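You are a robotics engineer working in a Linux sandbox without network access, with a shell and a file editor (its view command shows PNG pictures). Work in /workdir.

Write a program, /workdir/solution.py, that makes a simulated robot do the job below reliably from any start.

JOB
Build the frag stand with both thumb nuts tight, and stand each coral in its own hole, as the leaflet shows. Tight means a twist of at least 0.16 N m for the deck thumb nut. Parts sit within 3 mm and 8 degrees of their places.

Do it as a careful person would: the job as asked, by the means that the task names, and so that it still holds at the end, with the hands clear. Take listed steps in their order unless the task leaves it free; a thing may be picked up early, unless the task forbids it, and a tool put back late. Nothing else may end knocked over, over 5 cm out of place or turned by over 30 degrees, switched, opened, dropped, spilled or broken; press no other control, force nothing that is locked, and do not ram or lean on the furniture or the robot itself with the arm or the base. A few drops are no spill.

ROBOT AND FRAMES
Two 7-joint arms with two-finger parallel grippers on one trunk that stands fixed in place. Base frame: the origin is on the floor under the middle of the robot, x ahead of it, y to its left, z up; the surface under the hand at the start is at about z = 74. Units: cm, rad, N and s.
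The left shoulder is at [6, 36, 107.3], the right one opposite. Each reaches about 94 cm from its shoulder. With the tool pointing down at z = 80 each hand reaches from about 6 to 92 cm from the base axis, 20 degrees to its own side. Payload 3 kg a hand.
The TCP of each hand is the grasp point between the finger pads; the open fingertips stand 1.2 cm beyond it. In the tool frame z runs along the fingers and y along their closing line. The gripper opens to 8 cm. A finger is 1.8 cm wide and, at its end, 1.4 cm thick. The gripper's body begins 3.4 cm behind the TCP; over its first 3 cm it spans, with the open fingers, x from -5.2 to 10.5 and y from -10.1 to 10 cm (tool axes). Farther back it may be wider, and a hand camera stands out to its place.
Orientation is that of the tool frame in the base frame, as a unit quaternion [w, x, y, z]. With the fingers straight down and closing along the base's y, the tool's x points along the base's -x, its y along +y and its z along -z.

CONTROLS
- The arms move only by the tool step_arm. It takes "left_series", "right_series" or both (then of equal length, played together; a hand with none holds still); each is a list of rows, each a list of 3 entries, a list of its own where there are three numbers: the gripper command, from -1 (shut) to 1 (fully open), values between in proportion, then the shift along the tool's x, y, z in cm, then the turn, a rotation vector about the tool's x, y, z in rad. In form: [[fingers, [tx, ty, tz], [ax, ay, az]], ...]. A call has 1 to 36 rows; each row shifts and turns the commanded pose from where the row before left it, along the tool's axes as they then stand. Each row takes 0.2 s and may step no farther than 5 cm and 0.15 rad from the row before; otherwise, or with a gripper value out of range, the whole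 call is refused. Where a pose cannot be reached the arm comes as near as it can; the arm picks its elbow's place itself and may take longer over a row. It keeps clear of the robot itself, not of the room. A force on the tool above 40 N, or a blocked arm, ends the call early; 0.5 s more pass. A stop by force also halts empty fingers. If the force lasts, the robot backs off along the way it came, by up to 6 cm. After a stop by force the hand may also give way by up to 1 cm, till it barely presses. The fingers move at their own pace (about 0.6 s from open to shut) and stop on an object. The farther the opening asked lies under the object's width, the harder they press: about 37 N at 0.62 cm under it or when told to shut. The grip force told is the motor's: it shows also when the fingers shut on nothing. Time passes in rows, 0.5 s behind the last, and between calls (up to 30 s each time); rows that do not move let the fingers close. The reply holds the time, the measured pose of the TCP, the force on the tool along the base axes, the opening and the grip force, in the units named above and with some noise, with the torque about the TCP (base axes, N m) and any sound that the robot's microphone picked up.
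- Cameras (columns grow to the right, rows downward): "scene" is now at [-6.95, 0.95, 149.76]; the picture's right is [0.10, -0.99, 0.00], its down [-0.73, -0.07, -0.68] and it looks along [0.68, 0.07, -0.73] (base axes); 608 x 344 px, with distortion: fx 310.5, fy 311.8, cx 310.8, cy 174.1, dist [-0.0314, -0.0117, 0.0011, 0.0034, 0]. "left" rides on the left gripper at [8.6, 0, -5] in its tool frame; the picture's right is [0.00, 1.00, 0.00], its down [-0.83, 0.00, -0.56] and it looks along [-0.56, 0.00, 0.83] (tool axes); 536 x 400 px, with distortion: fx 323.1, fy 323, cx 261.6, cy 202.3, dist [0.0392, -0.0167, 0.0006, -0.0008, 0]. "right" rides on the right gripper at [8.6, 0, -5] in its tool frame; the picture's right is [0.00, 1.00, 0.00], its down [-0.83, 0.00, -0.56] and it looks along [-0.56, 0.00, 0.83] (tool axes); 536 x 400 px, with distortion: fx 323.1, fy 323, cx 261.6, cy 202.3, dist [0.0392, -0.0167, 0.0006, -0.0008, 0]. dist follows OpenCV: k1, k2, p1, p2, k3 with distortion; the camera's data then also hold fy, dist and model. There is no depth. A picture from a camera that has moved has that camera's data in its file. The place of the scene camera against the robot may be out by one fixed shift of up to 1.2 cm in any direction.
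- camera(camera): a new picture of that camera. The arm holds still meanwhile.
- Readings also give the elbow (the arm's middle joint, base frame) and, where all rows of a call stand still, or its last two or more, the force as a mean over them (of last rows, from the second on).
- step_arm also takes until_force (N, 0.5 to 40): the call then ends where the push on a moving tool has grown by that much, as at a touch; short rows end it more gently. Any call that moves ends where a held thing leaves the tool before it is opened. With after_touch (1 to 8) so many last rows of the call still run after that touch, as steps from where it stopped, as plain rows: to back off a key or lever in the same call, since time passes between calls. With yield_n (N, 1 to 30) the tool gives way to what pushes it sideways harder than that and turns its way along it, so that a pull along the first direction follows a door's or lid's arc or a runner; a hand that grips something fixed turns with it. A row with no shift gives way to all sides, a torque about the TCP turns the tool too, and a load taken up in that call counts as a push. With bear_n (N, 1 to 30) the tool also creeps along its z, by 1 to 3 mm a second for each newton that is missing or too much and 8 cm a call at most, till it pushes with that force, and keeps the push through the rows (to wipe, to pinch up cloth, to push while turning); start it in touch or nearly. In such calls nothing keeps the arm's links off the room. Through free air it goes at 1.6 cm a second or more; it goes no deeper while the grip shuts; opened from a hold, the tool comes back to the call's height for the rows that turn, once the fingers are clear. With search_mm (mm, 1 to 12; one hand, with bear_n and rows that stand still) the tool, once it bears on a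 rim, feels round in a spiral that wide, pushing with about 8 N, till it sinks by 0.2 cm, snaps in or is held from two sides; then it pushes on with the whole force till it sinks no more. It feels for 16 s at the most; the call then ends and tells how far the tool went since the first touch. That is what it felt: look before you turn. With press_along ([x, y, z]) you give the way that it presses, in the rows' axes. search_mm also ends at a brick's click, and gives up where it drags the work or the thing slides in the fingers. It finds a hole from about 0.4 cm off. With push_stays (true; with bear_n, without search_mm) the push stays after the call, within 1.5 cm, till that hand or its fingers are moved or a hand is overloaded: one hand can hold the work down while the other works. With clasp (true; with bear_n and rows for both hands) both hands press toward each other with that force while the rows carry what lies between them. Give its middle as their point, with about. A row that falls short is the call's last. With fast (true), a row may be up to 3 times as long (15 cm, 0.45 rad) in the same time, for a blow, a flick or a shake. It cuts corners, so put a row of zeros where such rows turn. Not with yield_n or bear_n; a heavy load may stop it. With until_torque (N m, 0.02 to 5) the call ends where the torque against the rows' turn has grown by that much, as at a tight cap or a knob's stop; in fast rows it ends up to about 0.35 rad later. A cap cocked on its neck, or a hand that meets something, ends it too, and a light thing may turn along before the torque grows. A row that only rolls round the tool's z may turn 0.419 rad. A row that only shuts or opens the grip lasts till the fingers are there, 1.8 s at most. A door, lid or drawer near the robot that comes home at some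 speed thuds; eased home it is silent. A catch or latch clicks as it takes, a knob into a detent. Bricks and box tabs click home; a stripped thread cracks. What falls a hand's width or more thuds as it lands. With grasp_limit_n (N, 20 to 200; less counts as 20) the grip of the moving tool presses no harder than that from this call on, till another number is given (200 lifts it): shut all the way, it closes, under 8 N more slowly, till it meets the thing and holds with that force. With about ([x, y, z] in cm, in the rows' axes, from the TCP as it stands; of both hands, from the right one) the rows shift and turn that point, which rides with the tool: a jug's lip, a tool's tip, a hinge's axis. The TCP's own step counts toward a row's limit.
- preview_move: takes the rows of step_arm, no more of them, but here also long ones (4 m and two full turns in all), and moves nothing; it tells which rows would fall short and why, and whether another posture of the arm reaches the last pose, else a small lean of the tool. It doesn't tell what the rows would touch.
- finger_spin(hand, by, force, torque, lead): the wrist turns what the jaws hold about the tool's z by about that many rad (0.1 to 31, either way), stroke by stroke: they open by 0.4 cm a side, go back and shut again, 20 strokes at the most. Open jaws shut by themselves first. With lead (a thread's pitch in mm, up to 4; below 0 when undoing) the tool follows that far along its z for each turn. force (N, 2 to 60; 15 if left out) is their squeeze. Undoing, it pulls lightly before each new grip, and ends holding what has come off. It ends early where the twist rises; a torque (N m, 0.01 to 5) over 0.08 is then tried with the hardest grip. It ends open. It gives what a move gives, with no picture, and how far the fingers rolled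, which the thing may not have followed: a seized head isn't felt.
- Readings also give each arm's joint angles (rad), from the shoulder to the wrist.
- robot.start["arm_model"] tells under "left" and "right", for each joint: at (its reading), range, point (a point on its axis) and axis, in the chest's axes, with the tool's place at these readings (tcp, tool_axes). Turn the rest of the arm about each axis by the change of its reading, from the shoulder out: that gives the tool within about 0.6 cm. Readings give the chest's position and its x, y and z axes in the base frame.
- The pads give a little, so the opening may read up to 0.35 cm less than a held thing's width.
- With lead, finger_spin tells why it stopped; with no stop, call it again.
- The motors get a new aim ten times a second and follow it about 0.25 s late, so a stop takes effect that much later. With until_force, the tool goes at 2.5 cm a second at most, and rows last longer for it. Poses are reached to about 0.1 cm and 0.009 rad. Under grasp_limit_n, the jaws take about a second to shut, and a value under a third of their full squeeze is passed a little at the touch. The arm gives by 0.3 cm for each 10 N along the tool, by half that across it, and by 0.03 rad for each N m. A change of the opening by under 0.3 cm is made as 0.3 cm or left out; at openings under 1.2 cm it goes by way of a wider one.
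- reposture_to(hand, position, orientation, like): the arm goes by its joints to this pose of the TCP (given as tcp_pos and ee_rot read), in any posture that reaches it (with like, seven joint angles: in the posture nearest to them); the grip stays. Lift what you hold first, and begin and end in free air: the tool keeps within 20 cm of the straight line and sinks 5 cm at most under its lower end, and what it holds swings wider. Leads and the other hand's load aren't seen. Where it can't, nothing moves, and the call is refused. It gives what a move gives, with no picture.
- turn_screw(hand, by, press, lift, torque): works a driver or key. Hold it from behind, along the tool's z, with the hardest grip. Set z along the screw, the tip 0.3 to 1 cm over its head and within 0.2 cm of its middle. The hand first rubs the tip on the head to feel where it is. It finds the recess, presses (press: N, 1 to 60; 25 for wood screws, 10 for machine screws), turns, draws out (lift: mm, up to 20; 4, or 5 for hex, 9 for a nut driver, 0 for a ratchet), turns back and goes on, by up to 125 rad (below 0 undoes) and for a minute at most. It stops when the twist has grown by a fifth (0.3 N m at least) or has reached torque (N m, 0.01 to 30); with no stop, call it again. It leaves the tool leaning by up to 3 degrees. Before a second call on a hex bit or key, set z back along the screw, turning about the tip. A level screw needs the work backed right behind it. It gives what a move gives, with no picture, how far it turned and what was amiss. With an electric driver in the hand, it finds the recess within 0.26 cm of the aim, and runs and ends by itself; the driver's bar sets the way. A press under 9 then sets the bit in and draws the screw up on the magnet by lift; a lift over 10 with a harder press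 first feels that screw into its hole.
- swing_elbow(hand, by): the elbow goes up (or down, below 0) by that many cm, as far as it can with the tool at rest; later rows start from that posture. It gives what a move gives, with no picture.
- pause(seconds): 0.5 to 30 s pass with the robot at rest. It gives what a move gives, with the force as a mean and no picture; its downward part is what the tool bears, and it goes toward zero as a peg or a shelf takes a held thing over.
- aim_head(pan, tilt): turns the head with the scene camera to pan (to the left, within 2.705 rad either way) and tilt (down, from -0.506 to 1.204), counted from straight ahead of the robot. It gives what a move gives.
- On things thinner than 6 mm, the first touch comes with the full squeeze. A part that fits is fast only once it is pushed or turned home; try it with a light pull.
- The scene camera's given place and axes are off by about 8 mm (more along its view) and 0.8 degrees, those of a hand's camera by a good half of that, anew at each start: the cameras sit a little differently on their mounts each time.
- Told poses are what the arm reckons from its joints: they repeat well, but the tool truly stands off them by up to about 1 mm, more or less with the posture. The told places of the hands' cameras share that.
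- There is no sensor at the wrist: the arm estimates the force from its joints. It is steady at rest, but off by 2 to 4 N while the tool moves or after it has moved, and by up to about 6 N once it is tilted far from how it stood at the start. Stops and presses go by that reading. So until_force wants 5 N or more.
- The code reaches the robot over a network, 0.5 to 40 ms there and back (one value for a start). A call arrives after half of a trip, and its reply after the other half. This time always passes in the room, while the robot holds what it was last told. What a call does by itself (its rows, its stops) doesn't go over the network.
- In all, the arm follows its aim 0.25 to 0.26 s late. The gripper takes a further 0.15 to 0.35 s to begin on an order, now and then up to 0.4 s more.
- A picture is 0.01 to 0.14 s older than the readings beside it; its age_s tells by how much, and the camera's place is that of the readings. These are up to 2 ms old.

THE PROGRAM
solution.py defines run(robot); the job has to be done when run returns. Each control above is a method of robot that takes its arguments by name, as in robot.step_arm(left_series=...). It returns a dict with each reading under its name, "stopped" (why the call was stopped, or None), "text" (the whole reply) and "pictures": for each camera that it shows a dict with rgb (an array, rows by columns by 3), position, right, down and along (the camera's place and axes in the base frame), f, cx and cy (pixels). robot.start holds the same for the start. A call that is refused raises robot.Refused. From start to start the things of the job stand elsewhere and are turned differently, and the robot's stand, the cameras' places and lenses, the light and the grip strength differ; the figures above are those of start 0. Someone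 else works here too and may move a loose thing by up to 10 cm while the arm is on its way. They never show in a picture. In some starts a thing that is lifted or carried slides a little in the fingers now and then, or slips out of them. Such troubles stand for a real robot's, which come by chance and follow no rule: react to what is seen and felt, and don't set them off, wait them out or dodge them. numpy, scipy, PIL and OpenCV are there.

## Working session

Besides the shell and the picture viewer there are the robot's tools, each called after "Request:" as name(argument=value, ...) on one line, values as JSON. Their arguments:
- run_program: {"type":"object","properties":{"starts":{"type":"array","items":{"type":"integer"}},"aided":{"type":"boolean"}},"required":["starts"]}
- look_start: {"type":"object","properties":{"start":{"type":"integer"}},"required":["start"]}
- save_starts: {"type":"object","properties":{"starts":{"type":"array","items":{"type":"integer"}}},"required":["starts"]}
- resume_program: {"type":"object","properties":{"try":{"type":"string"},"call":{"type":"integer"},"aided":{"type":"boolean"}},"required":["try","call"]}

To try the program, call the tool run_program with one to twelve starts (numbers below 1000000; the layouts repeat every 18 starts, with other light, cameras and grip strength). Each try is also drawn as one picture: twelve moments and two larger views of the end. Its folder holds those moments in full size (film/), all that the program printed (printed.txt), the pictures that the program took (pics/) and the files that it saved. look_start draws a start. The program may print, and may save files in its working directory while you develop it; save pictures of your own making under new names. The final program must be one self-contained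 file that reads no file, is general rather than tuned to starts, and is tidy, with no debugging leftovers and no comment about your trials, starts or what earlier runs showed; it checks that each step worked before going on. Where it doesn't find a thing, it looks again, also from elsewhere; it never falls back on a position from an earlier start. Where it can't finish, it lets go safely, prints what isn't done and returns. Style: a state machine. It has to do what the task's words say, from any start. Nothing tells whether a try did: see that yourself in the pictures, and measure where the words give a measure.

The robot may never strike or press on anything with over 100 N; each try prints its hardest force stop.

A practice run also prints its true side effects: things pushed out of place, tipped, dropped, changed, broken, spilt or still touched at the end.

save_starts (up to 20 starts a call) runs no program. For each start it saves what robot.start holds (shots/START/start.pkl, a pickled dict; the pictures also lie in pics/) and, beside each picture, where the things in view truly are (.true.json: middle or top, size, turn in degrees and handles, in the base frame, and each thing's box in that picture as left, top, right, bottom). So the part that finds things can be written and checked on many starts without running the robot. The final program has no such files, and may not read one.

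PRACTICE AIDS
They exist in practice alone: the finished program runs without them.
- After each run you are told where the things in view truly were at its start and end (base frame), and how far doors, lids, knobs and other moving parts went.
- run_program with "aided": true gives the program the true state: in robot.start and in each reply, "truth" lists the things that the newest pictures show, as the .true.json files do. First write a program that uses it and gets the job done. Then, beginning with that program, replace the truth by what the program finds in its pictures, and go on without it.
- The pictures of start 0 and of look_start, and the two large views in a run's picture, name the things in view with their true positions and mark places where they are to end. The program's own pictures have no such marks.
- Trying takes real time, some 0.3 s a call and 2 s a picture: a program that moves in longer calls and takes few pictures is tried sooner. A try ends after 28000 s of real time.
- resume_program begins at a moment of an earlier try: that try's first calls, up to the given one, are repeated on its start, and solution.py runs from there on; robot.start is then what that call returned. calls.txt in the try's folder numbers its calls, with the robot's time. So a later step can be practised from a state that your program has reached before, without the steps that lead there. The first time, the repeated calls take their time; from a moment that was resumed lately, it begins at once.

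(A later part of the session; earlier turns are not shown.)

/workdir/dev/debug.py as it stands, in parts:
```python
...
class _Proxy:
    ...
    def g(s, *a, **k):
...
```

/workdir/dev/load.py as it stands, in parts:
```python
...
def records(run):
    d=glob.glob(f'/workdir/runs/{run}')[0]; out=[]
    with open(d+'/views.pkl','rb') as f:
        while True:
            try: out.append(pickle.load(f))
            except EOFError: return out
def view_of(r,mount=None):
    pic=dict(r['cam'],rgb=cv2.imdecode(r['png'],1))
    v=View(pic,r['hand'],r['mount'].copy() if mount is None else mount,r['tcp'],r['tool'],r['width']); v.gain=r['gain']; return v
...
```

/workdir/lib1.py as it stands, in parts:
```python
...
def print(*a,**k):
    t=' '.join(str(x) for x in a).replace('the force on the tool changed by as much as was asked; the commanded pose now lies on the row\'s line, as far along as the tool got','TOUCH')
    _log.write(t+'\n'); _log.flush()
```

View /workdir/tmp/a.png

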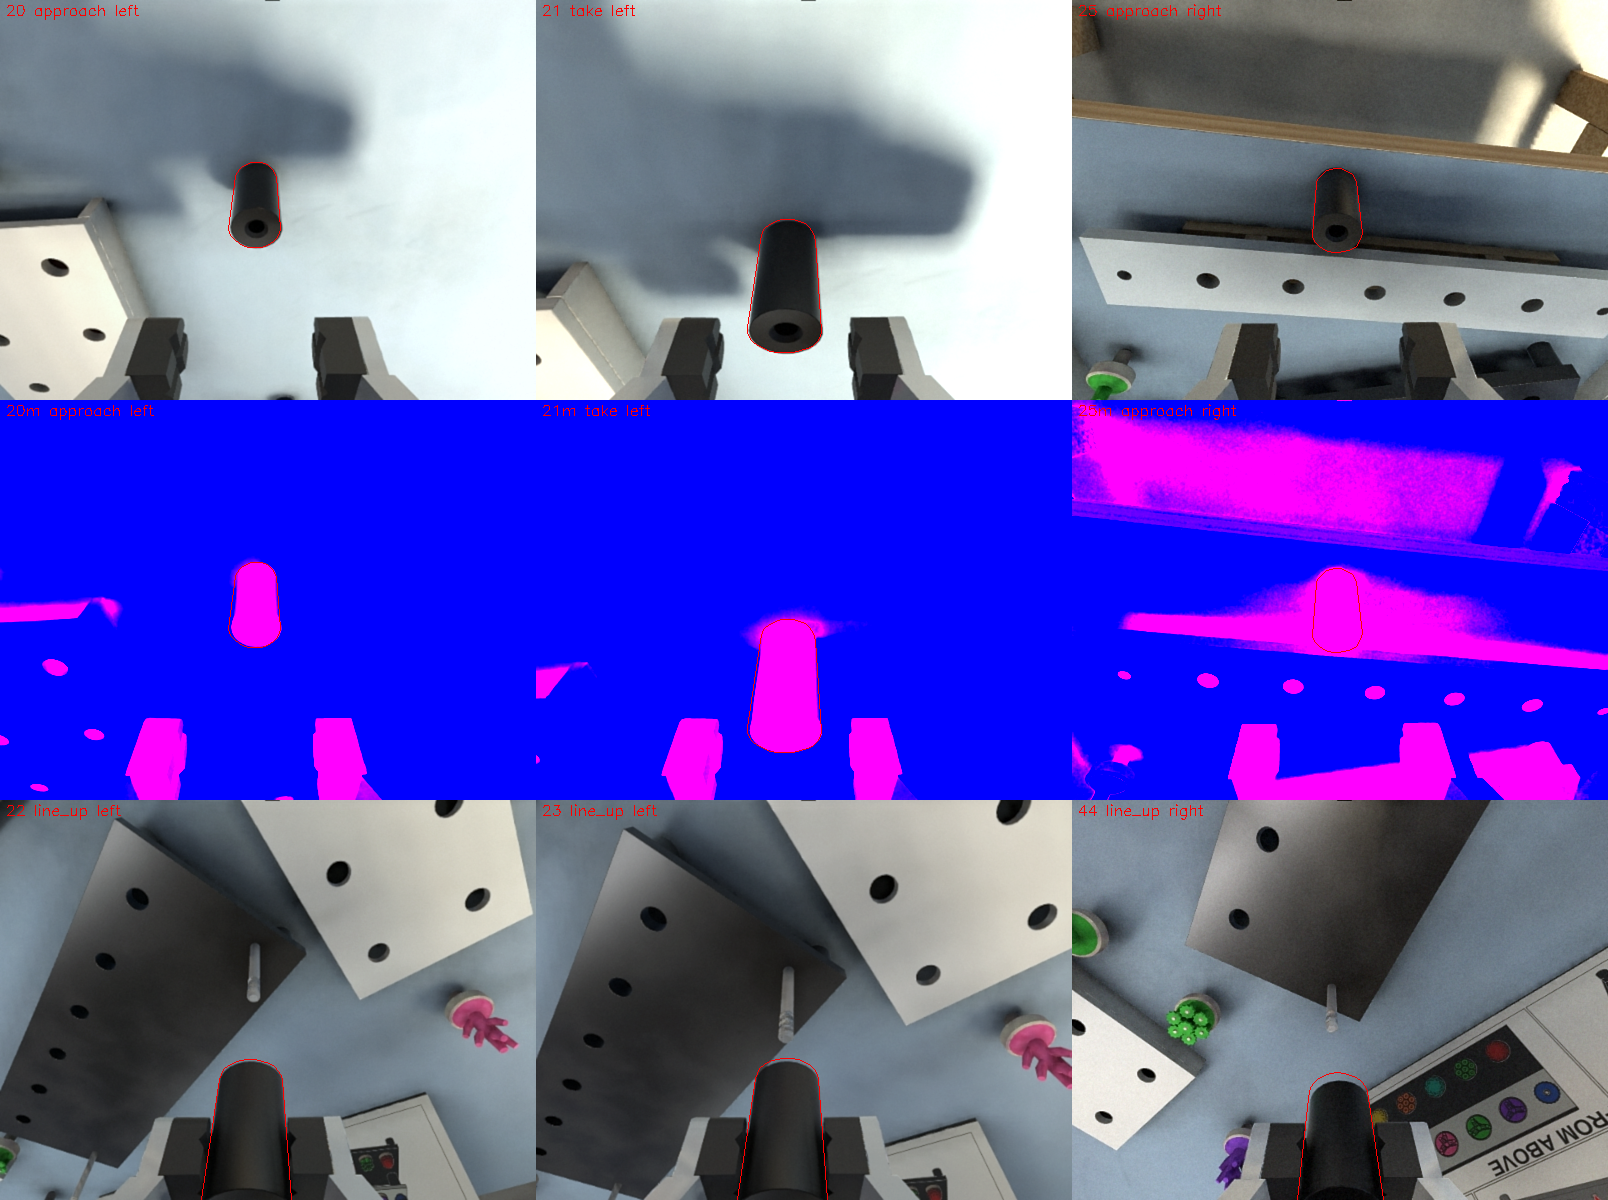

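```bash
cd /workdir && cat > tmp/t18.py <<'EOF'
import sys; sys.path.insert(0,'/workdir/dev')
from load import *
R=records('022_start72')
for n,pts in ((21,[(250,270),(250,315),(275,335),(215,230),(290,228),(250,212),(350,200)]),(25,[(265,200),(275,200),(250,228),(235,205),(295,205),(265,165),(350,225),(150,215),(350,245)]),(20,[(255,190),(240,230),(232,170)])):
    v=view_of(R[n]); g=cv2.GaussianBlur(v.rgb,(0,0),1.)
    print(n,v.gain*255,[(p,(g[p[1],p[0]]*100).round().astype(int).tolist()) for p in pts])
EOF
python3 tmp/t18.py
```

```text
21 [1.17 1.19 1.23] [((250, 270), [9, 10, 11]), ((250, 315), [23, 23, 21]), ((275, 335), [15, 14, 13]), ((215, 230), [27, 31, 34]), ((290, 228), [23, 27, 32]), ((250, 212), [27, 32, 36]), ((350, 200), [35, 41, 46])]
25 [1.21 1.29 1.38] [((265, 200), [10, 10, 8]), ((275, 200), [21, 20, 18]), ((250, 228), [16, 16, 14]), ((235, 205), [19, 23, 26]), ((295, 205), [14, 17, 20]), ((265, 165), [27, 31, 35]), ((350, 225), [19, 23, 26]), ((150, 215), [25, 29, 32]), ((350, 245), [17, 16, 13])]
20 [0.98 1.   1.05] [((255, 190), [10, 11, 12]), ((240, 230), [23, 23, 22]), ((232, 170), [29, 33, 37])]
```

```bash
cd /workdir && wc -l dev/*.py && cat dev/build.sh && cat dev/p1_base.py dev/p2_view.py
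```

```text
  2013 dev/built.py
    88 dev/debug.py
    75 dev/load.py
   124 dev/p1_base.py
   259 dev/p2_view.py
   125 dev/p3_plates.py
    60 dev/p3z_scenery.py
   231 dev/p4_parts.py
   231 dev/p5_arm.py
   500 dev/p6_plan.py
   483 dev/p7_job.py
  4189 total
#!/bin/bash
# build.sh [debug]
cd /workdir; cat dev/p[0-9]*.py > solution.py
if [ "$1" = debug ]; then cat dev/debug.py >> solution.py; python3 - >> solution.py <<'E'
import pickle
s=pickle.load(open('/workdir/shots/0/start.pkl','rb')); print('_MODEL =',repr({k:s[k] for k in('arm_model','chest position','chest axes')}))
E
[ -n "$2" ] && cat $2 >> solution.py
fi
python3 -c "import ast;ast.parse(open('/workdir/solution.py').read())"; wc -l solution.py
"""Build the frag stand and stand each coral in its hole.

The hand cameras survey the table and are calibrated on the holes of the white plates.  Each part
is found by fitting its shape to the pictures, taken with a grip that a collision model allows,
and felt into its place.  A state machine runs the steps in the leaflet's order and checks each.
Lengths are in cm, angles in rad.
"""
import collections
import itertools
import math
from dataclasses import dataclass, replace

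import cv2
import numpy as np
from scipy import ndimage, optimize, spatial
from scipy.spatial.transform import Rotation

# ---------------------------------------------------------------- the kit

TABLE = 74.0
HANDS = ("left", "right")
UP = np.array([0.0, 0.0, 1.0])

BASE_TOP, BASE_THICK, BASE_HALF = 77.0, 0.8, (15.0, 6.2)
STUDS, STUD_TOP, STUD_RADIUS = ((-13.5, 3.5), (13.5, 3.5)), 82.7, 0.3
BASE_HOLES = tuple((u, -3.7) for u in (-12.0, -7.2, -2.4, 2.4, 7.2, 12.0))
DECK_REST_TOP, DECK_TOP, DECK_THICK, DECK_HALF = 76.6, 81.8, 0.8, (15.0, 2.5)
DECK_HOLES = tuple((u, 0.0) for u in (-9.2, -4.6, 0.0, 4.6, 9.2))
DECK_EYES = ((-13.5, 0.0), (13.5, 0.0))
REST_HALF = (14.0, 2.0)
STEM = 1.6
RACK_TOP, RACK_HALF = 76.4, (9.0, 6.0)
RACK_HOLES = tuple((u, v) for u in (-5.8, 0.0, 5.8) for v in (-3.0, 3.0))
LEAFLET_HALF, LEAFLET_DEPTH, LEAFLET_TOP = 21.0, 14.3, 101.0


# ---------------------------------------------------------------- geometry

def unit(v):
    return v / np.maximum(np.linalg.norm(v, axis=-1, keepdims=True), 1e-9)


def turn(vector):
    """Rotation matrix of a rotation vector."""
    return Rotation.from_rotvec(vector).as_matrix()


def turn_vector(matrix):
    return Rotation.from_matrix(matrix).as_rotvec()


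def heading(angle):
    return np.array([math.cos(angle), math.sin(angle), 0.0])


def wrap(angle):
    return (angle + math.pi) % math.tau - math.pi


def pointing_down(yaw, pitch=0.0):
    """Tool axes with the fingers down; a positive pitch lowers the camera's side."""
    return turn(UP * yaw) @ turn([0.0, -pitch, 0.0]) @ np.diag([-1.0, 1.0, -1.0])


def across(axis):
    """Two unit vectors square to an axis and to each other."""
    x, y, z = axis
    sign = math.copysign(1.0, z)
    a = -1.0 / (sign + z)
    return (np.array([1.0 + sign * x * x * a, sign * x * y * a, -sign * x]),
            np.array([x * y * a, sign + y * y * a, -y]))


def ring(count):
    angles = np.arange(count) * math.tau / count
    return np.c_[np.cos(angles), np.sin(angles), np.zeros(count)]


def box_corners(low, high):
    return np.array(list(itertools.product(*zip(low, high))), float)


@dataclass(eq=False)
class Plate:
    """A level thing: the place of its middle, its turn and the height of its top."""
    x: float
    y: float
    yaw: float
    top: float

    @property
    def axes(self):
        return turn(UP * self.yaw)

    def follow(self, other):
        self.x, self.y, self.yaw = other.x, other.y, other.yaw

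    def at(self, u, v, z=None):
        return self.points([[u, v, self.top if z is None else z]])[0]

    def points(self, local):
        """Base-frame places of points given as (along, across, height over the floor)."""
        return np.asarray(local, float) @ self.axes.T + [self.x, self.y, 0.0]

    def local(self, points):
        return (np.asarray(points, float) - [self.x, self.y, 0.0]) @ self.axes

    def box(self, half, low, high):
        return self.points(box_corners((-half[0], -half[1], low), (half[0], half[1], high)))


# A finger in slices: half its width, its thickness, and from where to where along the tool.
FINGER = ((0.9, 1.33, -0.6, 1.2), (0.95, 1.7, -1.1, -0.6), (1.0, 2.1, -1.6, -1.1), (1.05, 2.6, -3.4, -1.6))


def finger_boxes(opening):
    """Both fingers as boxes (low corner, high corner) in the tool frame."""
    boxes = []
    for half_x, thick, z0, z1 in FINGER:
        boxes.append(((-half_x, opening / 2, z0), (half_x, opening / 2 + thick, z1)))
        boxes.append(((-half_x, -opening / 2 - thick, z0), (half_x, -opening / 2, z1)))
    return boxes


# ---------------------------------------------------------------- pictures

TABLE_COLOUR = np.array([0.44, 0.50, 0.55], np.float32)


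class View:
    """A hand camera's picture, with the colours balanced on the table."""

    def __init__(self, picture, hand, mount, tcp, tool, opening):
        self.hand, self.mount = hand, mount
        self.tcp, self.tool, self.opening = tcp, tool, opening
        self.told_place = np.array(picture["position"], float)
        told = np.array([picture[k] for k in ("right", "down", "along")], float).T
        self.told_axes = Rotation.from_matrix(told).as_matrix()
        self.lens = np.array([[picture["f"], 0.0, picture["cx"]],
                              [0.0, picture.get("fy", picture["f"]), picture["cy"]], [0.0, 0.0, 1.0]])
        self.dist = np.array(picture.get("dist", [0.0] * 5), float)
        self.raw = np.asarray(picture["rgb"])
        self.gain = np.ones(3, np.float32)
        self.maps = {}
        self.correct()
        self.clear = self.free

    @property
    def rgb(self):
        return self.raw * self.gain

    def correct(self, margin=6):
        """Apply the mount's calibration and mask the fingers."""
        self.place = self.told_place + self.told_axes @ self.mount[:3]
        self.axes = self.told_axes @ turn(self.mount[3:])
        fingers = [box_corners(*box) @ self.tool.T + self.tcp for box in finger_boxes(self.opening)]
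        self.free = ~self.cover(fingers, margin)

    def balance(self, solids, fallback):
        """Scale the colours so that the bare table looks the same in every picture."""
        self.maps = {}
        rows, cols = np.mgrid[2:self.raw.shape[0]:5, 2:self.raw.shape[1]:5].reshape(2, -1)
        x, y, _ = self.on_level(np.c_[cols, rows], TABLE).T
        bare = (self.free & ~self.cover(solids, 5))[rows, cols] & (x > 40) & (x < 95) & (abs(y) < 60)
        colours = self.raw[rows[bare], cols[bare]].astype(np.float32) + 1
        colours = colours[colours.max(axis=1) < 243]
        if len(colours) < 250:
            self.gain = fallback
            return
        blueness = colours[:, 2] / colours[:, 0]
        low, high = np.percentile(blueness, (45, 90))
        self.gain = TABLE_COLOUR / np.median(colours[(blueness >= low) & (blueness <= high)], axis=0)

    def project(self, points):
        """Pixels of points; points behind the camera land far outside the picture."""
        local = (points - self.place) @ self.axes
        depth = np.maximum(local[..., 2], 0.05)
        x, y = local[..., 0] / depth, local[..., 1] / depth
        r2 = np.minimum(x * x + y * y, 1.5)
        k1, k2, p1, p2, k3 = self.dist
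        radial = 1 + r2 * (k1 + r2 * (k2 + r2 * k3))
        near = r2 < 1.5
        xd = x * radial + near * (2 * p1 * x * y + p2 * (r2 + 2 * x * x))
        yd = y * radial + near * (p1 * (r2 + 2 * y * y) + 2 * p2 * x * y)
        return np.stack([xd * self.lens[0, 0] + self.lens[0, 2], yd * self.lens[1, 1] + self.lens[1, 2]], -1)

    def normalised(self, pixels):
        return cv2.undistortPoints(np.asarray(pixels, float).reshape(-1, 1, 2), self.lens, self.dist)[:, 0]

    def on_level(self, pixels, z):
        """Where the rays through pixels meet a level plane."""
        flat = self.normalised(pixels)
        rays = np.c_[flat, np.ones(len(flat))] @ self.axes.T
        return self.place + rays * ((z - self.place[2]) / np.minimum(rays[:, 2:], -1e-3))

    def cover(self, solids, margin=0):
        """Mask of the pixels that convex solids, each given by its corners, take up."""
        mask = np.zeros(self.raw.shape[:2], np.uint8)
        for corners in solids:
            depth = (corners - self.place) @ self.axes[:, 2]
            front, behind = depth > 1.0, depth <= 1.0
            if not front.any():
                continue
            share = (depth[front, None] - 1.0) / (depth[front, None] - depth[behind])
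            cuts = corners[front, None] + share[..., None] * (corners[behind] - corners[front, None])
            pixels = self.project(np.r_[corners[front], cuts.reshape(-1, 3)])
            cv2.fillConvexPoly(mask, cv2.convexHull(np.round(pixels).astype(np.int32)), 1)
        if margin:
            mask = cv2.dilate(mask, np.ones((2 * margin + 1,) * 2, np.uint8))
        return mask > 0

    def sample(self, image, points, usable=None):
        """Values of an image at points (a two-dimensional array of them), and where they count."""
        pixels = self.project(points).astype(np.float32)
        values = cv2.remap(image, pixels, None, cv2.INTER_LINEAR, borderMode=cv2.BORDER_REPLICATE)
        mask = (self.free if usable is None else usable).astype(np.uint8)
        return values, cv2.remap(mask, pixels, None, cv2.INTER_NEAREST) > 0

    def scale(self, points, directions):
        """Pixels per cm for small steps from points along directions."""
        return np.linalg.norm(self.project(points + 0.1 * directions) - self.project(points), axis=-1) * 10

    def edges(self, image, points, normals, reach, usable=None):
        """Offset along each normal to the steepest rise of an image, and how clear that rise is."""
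        steps = np.linspace(-1.3 * reach, 1.3 * reach, 53)
        values, seen = self.sample(image, points[:, None] + steps[:, None] * normals[:, None], usable)
        rise = ndimage.gaussian_filter1d(values, 2.0, axis=1, order=1, mode="nearest")
        rows, best = np.arange(len(points)), 6 + rise[:, 6:-6].argmax(axis=1)
        before, peak, after = (rise[rows, best + k] for k in (-1, 0, 1))
        shift = np.clip((before - after) / np.minimum(2 * (before - 2 * peak + after), -1e-9), -0.5, 0.5)
        contrast = (values[rows, best + 5] - values[rows, best - 5]) / (values[rows, best] + 0.08)
        clear = seen[:, 10:-10].all(axis=1) & (peak >= before) & (peak >= after)
        return steps[best] + shift * (steps[1] - steps[0]), np.clip(contrast / 0.15, 0, 1) * clear


def robust_solve(rows, targets, weights, scale, damping):
    """Weighted linear least squares that lets outliers go; also gives the final weights."""
    used = weights
    for spread in (4 * scale, 2 * scale, scale, scale, scale):
        solution = np.linalg.solve(rows.T @ (rows * used[:, None]) + np.diag(damping), rows.T @ (used * targets))
        used = weights / (1 + ((rows @ solution - targets) / spread) ** 2) ** 2
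    return solution, used


CELL = 0.4
GRID = np.stack(np.meshgrid(np.arange(26.0, 112.0, CELL), np.arange(-74.0, 74.0, CELL), [0.0], indexing="ij"), -1)[:, :, 0]


def top_down(views, images, z):
    """The mean of several pictures' maps, laid on the grid at a height."""
    total, count = np.zeros((2, *GRID.shape[:2]), np.float32)
    for view, image in zip(views, images):
        values, seen = view.sample(image, GRID + UP * z)
        total += values * seen
        count += seen
    return total / (count + 0.7)


def best_match(layers, yaws, reach, x_range):
    """Score, place and turn at which patterns, functions of (along, across), suit their maps best."""
    span = np.arange(-int(reach / CELL), int(reach / CELL) + 1) * CELL
    dx, dy = np.meshgrid(span, span, indexing="ij")
    allowed = (GRID[..., 0] > x_range[0]) & (GRID[..., 0] < x_range[1]) & (abs(GRID[..., 1]) < 42)
    best = (-np.inf, 0.0, 0.0, 0.0)
    for yaw in yaws:
        c, s = math.cos(yaw), math.sin(yaw)
        score = np.where(allowed, 0.0, -9.0)
        for image, pattern in layers:
            kernel = pattern(c * dx + s * dy, c * dy - s * dx).astype(np.float32)
            score += cv2.filter2D(image, -1, kernel / abs(kernel).sum(), borderType=cv2.BORDER_REPLICATE)
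        i, j = np.unravel_index(score.argmax(), score.shape)
        best = max(best, (score[i, j], *GRID[i, j, :2], yaw))
    return best


# ---------------------------------------------------------------- white plates and calibration

def fit_hole(view, brightness, centre, radius):
    """Centre and radius of the dark round hole near a point, or None."""
    spokes, centre = ring(32), centre.copy()
    for reach in (0.3, 0.2):
        offsets, weights = view.edges(brightness, centre + radius * spokes, spokes, reach)
        if weights.sum() < 26:
            return None
        step, used = robust_solve(np.c_[spokes[:, :2], np.ones(32)], offsets, weights, 0.05, [1e-3] * 3)
        centre[:2] += step[:2]
        radius += step[2]
    return (centre, radius) if used.sum() > 20 and 0.25 < radius < 0.85 else None


def find_holes(view, level=RACK_TOP):
    """Holes in the white plates that a picture shows, as points at the plates' height."""
    red = np.ascontiguousarray(view.rgb[..., 0])
    around = cv2.morphologyEx(cv2.GaussianBlur(red, (0, 0), 1), cv2.MORPH_CLOSE, np.ones((41, 41), np.uint8))
    dark = (red < 0.7 * around) & (around > TABLE_COLOUR[0]) & view.free
    _, _, stats, middles = cv2.connectedComponentsWithStats(dark.astype(np.uint8))
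    holes = []
    for area, pixel in zip(stats[1:, cv2.CC_STAT_AREA], middles[1:]):
        centre, right, below = view.on_level(pixel + np.array([[0, 0], [1, 0], [0, 1]]), level)
        radius = math.sqrt(area * abs(np.cross(right - centre, below - centre)[2]) / math.pi)
        hole = fit_hole(view, red, centre, radius) if area > 12 and 0.2 < radius < 0.9 else None
        if hole:
            holes.append(hole[0])
    return holes


def match_holes(holes, pattern, pitch, top):
    """The plate whose pattern explains most holes, and how many of its own holes were met."""
    local = np.c_[pattern, np.full(len(pattern), top)]
    best = (0.0, 0, None)
    for a, b in itertools.permutations(holes, 2):
        if abs(np.linalg.norm(b - a) - 2 * pitch) < 0.6 and (b - a)[0] >= 0:
            yaw = math.atan2(b[1] - a[1], b[0] - a[0])
            offsets = local[:, :2] @ turn(UP * yaw)[:2, :2].T
            middles = (a + b)[:2] / 2 - offsets
            gaps = np.linalg.norm((middles[:, None] + offsets)[:, :, None] - holes[:, :2], axis=-1).min(axis=2)
            scores = np.clip(1.5 - gaps, 0, 1).sum(axis=1)
            k = scores.argmax()
            if scores[k] > best[0]:
                best = (scores[k], int((gaps[k] < 1.0).sum()), Plate(*middles[k], yaw, top))
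    return best[2], best[1]


def merge_holes(holes):
    """One place for each hole, out of the sightings in several pictures."""
    groups = []
    for hole in holes:
        group = next((g for g in groups if np.linalg.norm(np.mean(g, axis=0) - hole) < 1.5), None)
        if group is None:
            groups.append([hole])
        else:
            group.append(hole)
    return np.array([np.mean(g, axis=0) for g in groups]).reshape(-1, 3)


def find_white_plates(views, calibrate=False):
    """The deck on its rest and the racks; can fit the cameras' mounts to their holes on the way."""
    sightings = [(view, hole) for view in views for hole in find_holes(view)]
    holes = merge_holes([hole for _, hole in sightings])
    plates, matches = [], []
    for pattern, pitch, top, least in ((DECK_HOLES + DECK_EYES, 4.6, DECK_REST_TOP, 6),
                                       (RACK_HOLES, 5.8, RACK_TOP, 5), (RACK_HOLES, 5.8, RACK_TOP, 5)):
        plate, met = match_holes(holes, pattern, pitch, top)
        if met < least:
            continue
        for u, v in pattern:
            holes = holes[np.linalg.norm(holes - plate.at(u, v), axis=1) > 1.5]
            matches += [(len(plates), u, v, view, view.normalised(view.project(hole))[0])
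                        for view, hole in sightings if np.linalg.norm(hole - plate.at(u, v)) < 1.6]
        plates.append(plate)
    if calibrate and matches:
        adjust_bundle(views, plates, matches)
    decks = [p for p in plates if p.top == DECK_REST_TOP]
    return (decks[0] if decks else None), [p for p in plates if p.top == RACK_TOP]


def adjust_bundle(views, plates, matches):
    """Refine the plates' places and both cameras' mounts together."""
    index, u, v, seen_by, seen = zip(*matches)
    index, u, v, seen = map(np.array, (index, u, v, seen))
    side = np.array([HANDS.index(view.hand) for view in seen_by])
    places = np.array([view.told_place for view in seen_by])
    axes = np.array([view.told_axes for view in seen_by])
    tops = np.array([plate.top for plate in plates])[index]
    spread = np.tile([0.5] * 3 + [0.008] * 3, 2)

    def errors(values):
        mounts = values[:12].reshape(2, 6)
        x, y, yaw = values[12:].reshape(-1, 3)[index].T
        points = np.c_[x + u * np.cos(yaw) - v * np.sin(yaw), y + u * np.sin(yaw) + v * np.cos(yaw), tops]
        local = np.einsum("ni,nij->nj", points - places, axes) - mounts[side, :3]
        local = np.einsum("ni,nij->nj", local, turn(mounts[:, 3:])[side])
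        return np.r_[((local[:, :2] / local[:, 2:] - seen) / 0.0015).ravel(), values[:12] / spread]

    start = np.r_[np.zeros(12), np.ravel([(p.x, p.y, p.yaw) for p in plates])]
    values = optimize.least_squares(errors, start, loss="soft_l1", f_scale=1.5, x_scale="jac").x
    for plate, (x, y, yaw) in zip(plates, values[12:].reshape(-1, 3)):
        plate.x, plate.y, plate.yaw = x, y, yaw
    for view in views:
        view.mount[:] = values[:12].reshape(2, 6)[HANDS.index(view.hand)]
        view.correct()
```

```bash
cd /workdir && cat dev/p3_plates.py dev/p3z_scenery.py
```

```text
# ---------------------------------------------------------------- base, deck and leaflet

def rim_marks(view, plate, half, thick, corner):
    """Points and outward normals on a plate's outline, and which lie on a side that shows."""
    points, normals = [], []
    for axis, sign in itertools.product((0, 1), (-1, 1)):
        for along in np.arange(corner - half[1 - axis], half[1 - axis] - corner + 0.01, 0.4):
            points.append([sign * half[0], along, plate.top] if axis == 0 else [along, sign * half[1], plate.top])
            normals.append(sign * np.eye(3)[axis])
    points, normals = plate.points(points), np.array(normals) @ plate.axes.T
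    shows = ((view.place - points) * normals).sum(axis=1) > 0
    return points - np.outer(shows, UP * thick), normals, shows


def hole_marks(plate, holes, radius):
    spokes = ring(16)
    points = np.concatenate([plate.at(u, v) + radius * spokes for u, v in holes])
    return points, np.tile(spokes, (len(holes), 1))


def base_marks(view, base, fine):
    """The base's edges as (image, points, direction in which the image brightens, weight)."""
    blue = np.ascontiguousarray(view.rgb[..., 2])
    points, normals, shows = rim_marks(view, base, BASE_HALF, BASE_THICK, 1.8)
    marks = [(blue, points, normals, np.where(shows, 0.3, 1.0))]
    if fine:
        marks.append((blue, *hole_marks(base, BASE_HOLES, 0.6), 0.5))
    return marks


def deck_marks(view, deck, fine):
    red = np.ascontiguousarray(view.rgb[..., 0])
    points, normals, shows = rim_marks(view, deck, DECK_HALF, DECK_THICK, 0.5)
    marks = [(red, points, -normals, np.where(shows, 0.0 if fine else 0.3, 1.0))]
    if fine:
        marks += [(red, *hole_marks(deck, DECK_HOLES, 0.6), 1.0), (red, *hole_marks(deck, DECK_EYES, 0.35), 0.5)]
    return marks


def rack_marks(view, rack, fine):
    red = np.ascontiguousarray(view.rgb[..., 0])
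    return [(red, *hole_marks(rack, RACK_HOLES, 0.7), 1.0)]


def mounted_deck(base):
    return Plate(*base.at(0.0, STUDS[0][1])[:2], base.yaw, DECK_TOP)


def track(plate, sources, reaches=(1.0, 0.5, 0.25, 0.25)):
    """Fit a plate's place and turn to edges; gives it with the share of its edges that were met.

    Each source is a view, a function that gives the marks for a plate, and a mask of usable pixels.
    """
    share = 0.0
    for reach in reaches:
        rows, targets, weights, looked = [], [], [], 1e-6
        for view, marks, usable in sources:
            for image, points, normals, weight in marks(view, plate, reach < 0.6):
                offsets, clear = view.edges(image, points, normals, reach, usable)
                sharp = np.minimum(view.scale(points, normals) / 12, 1.0) ** 2 * weight
                arm = points - [plate.x, plate.y, 0.0]
                rows.append(np.c_[normals[:, :2], np.cross(arm, normals)[:, 2]])
                targets.append(offsets)
                weights.append(clear * sharp)
                looked += (view.sample(image, points[None], usable)[1][0] * sharp).sum()
        step, used = robust_solve(*map(np.concatenate, (rows, targets, weights)), reach / 3, [0.3, 0.3, 40.0])
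        plate = Plate(plate.x + step[0], plate.y + step[1], plate.yaw + step[2], plate.top)
        share = used.sum() / (looked + 5.0)
    return plate, share


def find_base(views):
    """The dark base, known by its outline and its row of holes, or None."""
    dark, spots = [], []
    for view in views:
        blue = cv2.GaussianBlur(view.rgb[..., 2] / TABLE_COLOUR[2], (0, 0), 0.8)
        around = cv2.morphologyEx(blue, cv2.MORPH_CLOSE, np.ones((23, 23), np.uint8))
        dark.append(np.clip((0.8 - blue) * 4, 0, 1))
        spots.append(np.clip(3 * (0.9 - blue / (around + 0.01)), 0, 1) * (around < 1.0))

    def outline(u, v):
        outside = np.maximum(abs(u) - BASE_HALF[0], abs(v) - BASE_HALF[1])
        return (outside < 0) - 0.7 * ((outside > 0.4) & (outside < 2.0))

    def holes(u, v):
        gap = np.min([np.hypot(u - hole[0], v - hole[1]) for hole in BASE_HOLES], axis=0)
        return (gap < 0.55) - 0.3 * ((gap > 0.9) & (gap < 1.35))

    layers = [(top_down(views, dark, BASE_TOP), outline), (top_down(views, spots, BASE_TOP), holes)]
    _, x, y, yaw = best_match(layers, np.radians(np.arange(-180, 180, 3)), 19, (42, 85))
    base, share = track(Plate(x, y, yaw, BASE_TOP), [(view, base_marks, view.free) for view in views], (0.55, 0.25, 0.25))
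    return base if share > 0.2 else None


def paper_map(view):
    """Positive where a picture is less blue than the table, negative on the table."""
    rgb = cv2.GaussianBlur(view.rgb, (0, 0), 0.8)
    blueness = (rgb[..., 2] - rgb[..., 0]) / (rgb[..., 2] + rgb[..., 0] + 0.05)
    return np.clip((0.06 - blueness) / 0.04, -1, 1) * (view.raw.max(axis=2) < 245)


def leaflet_marks(view, leaflet, fine):
    foot = [[u, 0.0, TABLE + 0.1] for u in np.arange(1 - LEAFLET_HALF, LEAFLET_HALF, 0.5)]
    sides = [[sign * LEAFLET_HALF, t * LEAFLET_DEPTH, TABLE + t * (LEAFLET_TOP - TABLE)]
             for sign in (-1, 1) for t in np.arange(0.02, 0.4, 0.02)]
    inward = [[0.0, 1.0, 0.0]] * len(foot) + [[-np.sign(u), 0.0, 0.0] for u, _, _ in sides]
    return [(paper_map(view) + 1, leaflet.points(foot + sides), np.array(inward) @ leaflet.axes.T, 1.0)]


def find_leaflet(views, solids):
    """The middle of the leaflet's front edge, turned so that `across` points up the board."""
    paper = top_down(views, [paper_map(view) * ~view.cover(solids, 2) for view in views], TABLE)

    def pattern(u, v):
        width = abs(u) < LEAFLET_HALF
        beside = (abs(u) > LEAFLET_HALF + 0.5) & (abs(u) < LEAFLET_HALF + 6)
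        return (width & (v > 0) & (v < 4)) * 1.0 - (width & (v < 0) & (v > -3)) - 2.0 * (beside & (abs(v - 1) < 3))

    score, x, y, yaw = best_match([(paper, pattern)], np.radians(np.arange(-126, -53, 3)), 29, (60, 106))
    if score < 0.25:
        return None
    sources = [(view, leaflet_marks, view.free & ~view.cover(solids, 2)) for view in views]
    return track(Plate(x, y, yaw, LEAFLET_TOP), sources, (1.2, 0.6))[0]


@dataclass
class Scenery:
    """The large things on the table."""
    base: Plate
    deck: Plate
    racks: list
    leaflet: Plate = None
    rest: Plate = None

    @property
    def mounted(self):
        return self.deck is not None and self.deck.top == DECK_TOP

    def slabs(self):
        """Each plate with its half sizes and the height of its underside, legs included."""
        slabs = [(self.base, BASE_HALF, TABLE), *((rack, RACK_HALF, TABLE) for rack in self.racks)]
        if self.deck:
            slabs.append((self.deck, DECK_HALF, self.deck.top - DECK_THICK))
        if self.rest:
            slabs.append((self.rest, REST_HALF, TABLE))
        return slabs

    def holes(self):
        """The mouths of all holes that take a coral."""
        plates = [(self.base, BASE_HOLES), *((rack, RACK_HOLES) for rack in self.racks)]
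        return [plate.at(u, v) for plate, holes in plates + [(self.deck, DECK_HOLES)] * self.mounted for u, v in holes]

    def solids(self):
        solids = [plate.box(half, under, plate.top) for plate, half, under in self.slabs()]
        if self.leaflet:
            section = ((0.0, TABLE), (LEAFLET_DEPTH, LEAFLET_TOP), (20.0, TABLE))
            solids.append(self.leaflet.points([(u, v, z) for u in (-LEAFLET_HALF, LEAFLET_HALF) for v, z in section]))
        return solids

    def level_at(self, point):
        """Height of the surface on which a thing seen at a point rests."""
        return max([TABLE] + [plate.top for plate, half, _ in self.slabs()
                              if point[2] > plate.top and (abs(plate.local(point)[:2]) < half).all()])

    def open_ground(self, points):
        """Which points are neither on the leaflet nor behind it."""
        if not self.leaflet:
            return np.ones(points.shape[:-1], bool)
        local = self.leaflet.local(points)
        return (local[..., 1] < 0.5) | (abs(local[..., 0]) > LEAFLET_HALF)

    def screens(self, points, rays):
        """Which rays end on a large thing, and which do so before they reach their points."""
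        def on_level(z):
            return points + rays * ((z - points[:, 2:]) / np.minimum(rays[:, 2:], -1e-3))

        over, hidden = ~self.open_ground(on_level(TABLE) + [0.8, 0.0, 0.0]), np.zeros(len(points), bool)
        for plate, half, _ in self.slabs():
            for z in (plate.top, plate.top - 0.8, plate.top - 1.6):
                inside = (abs(plate.local(on_level(z))[:, :2]) < np.add(half, 0.25)).all(axis=1)
                over |= inside
                hidden |= inside & (points[:, 2] < z)
        return over, hidden
```

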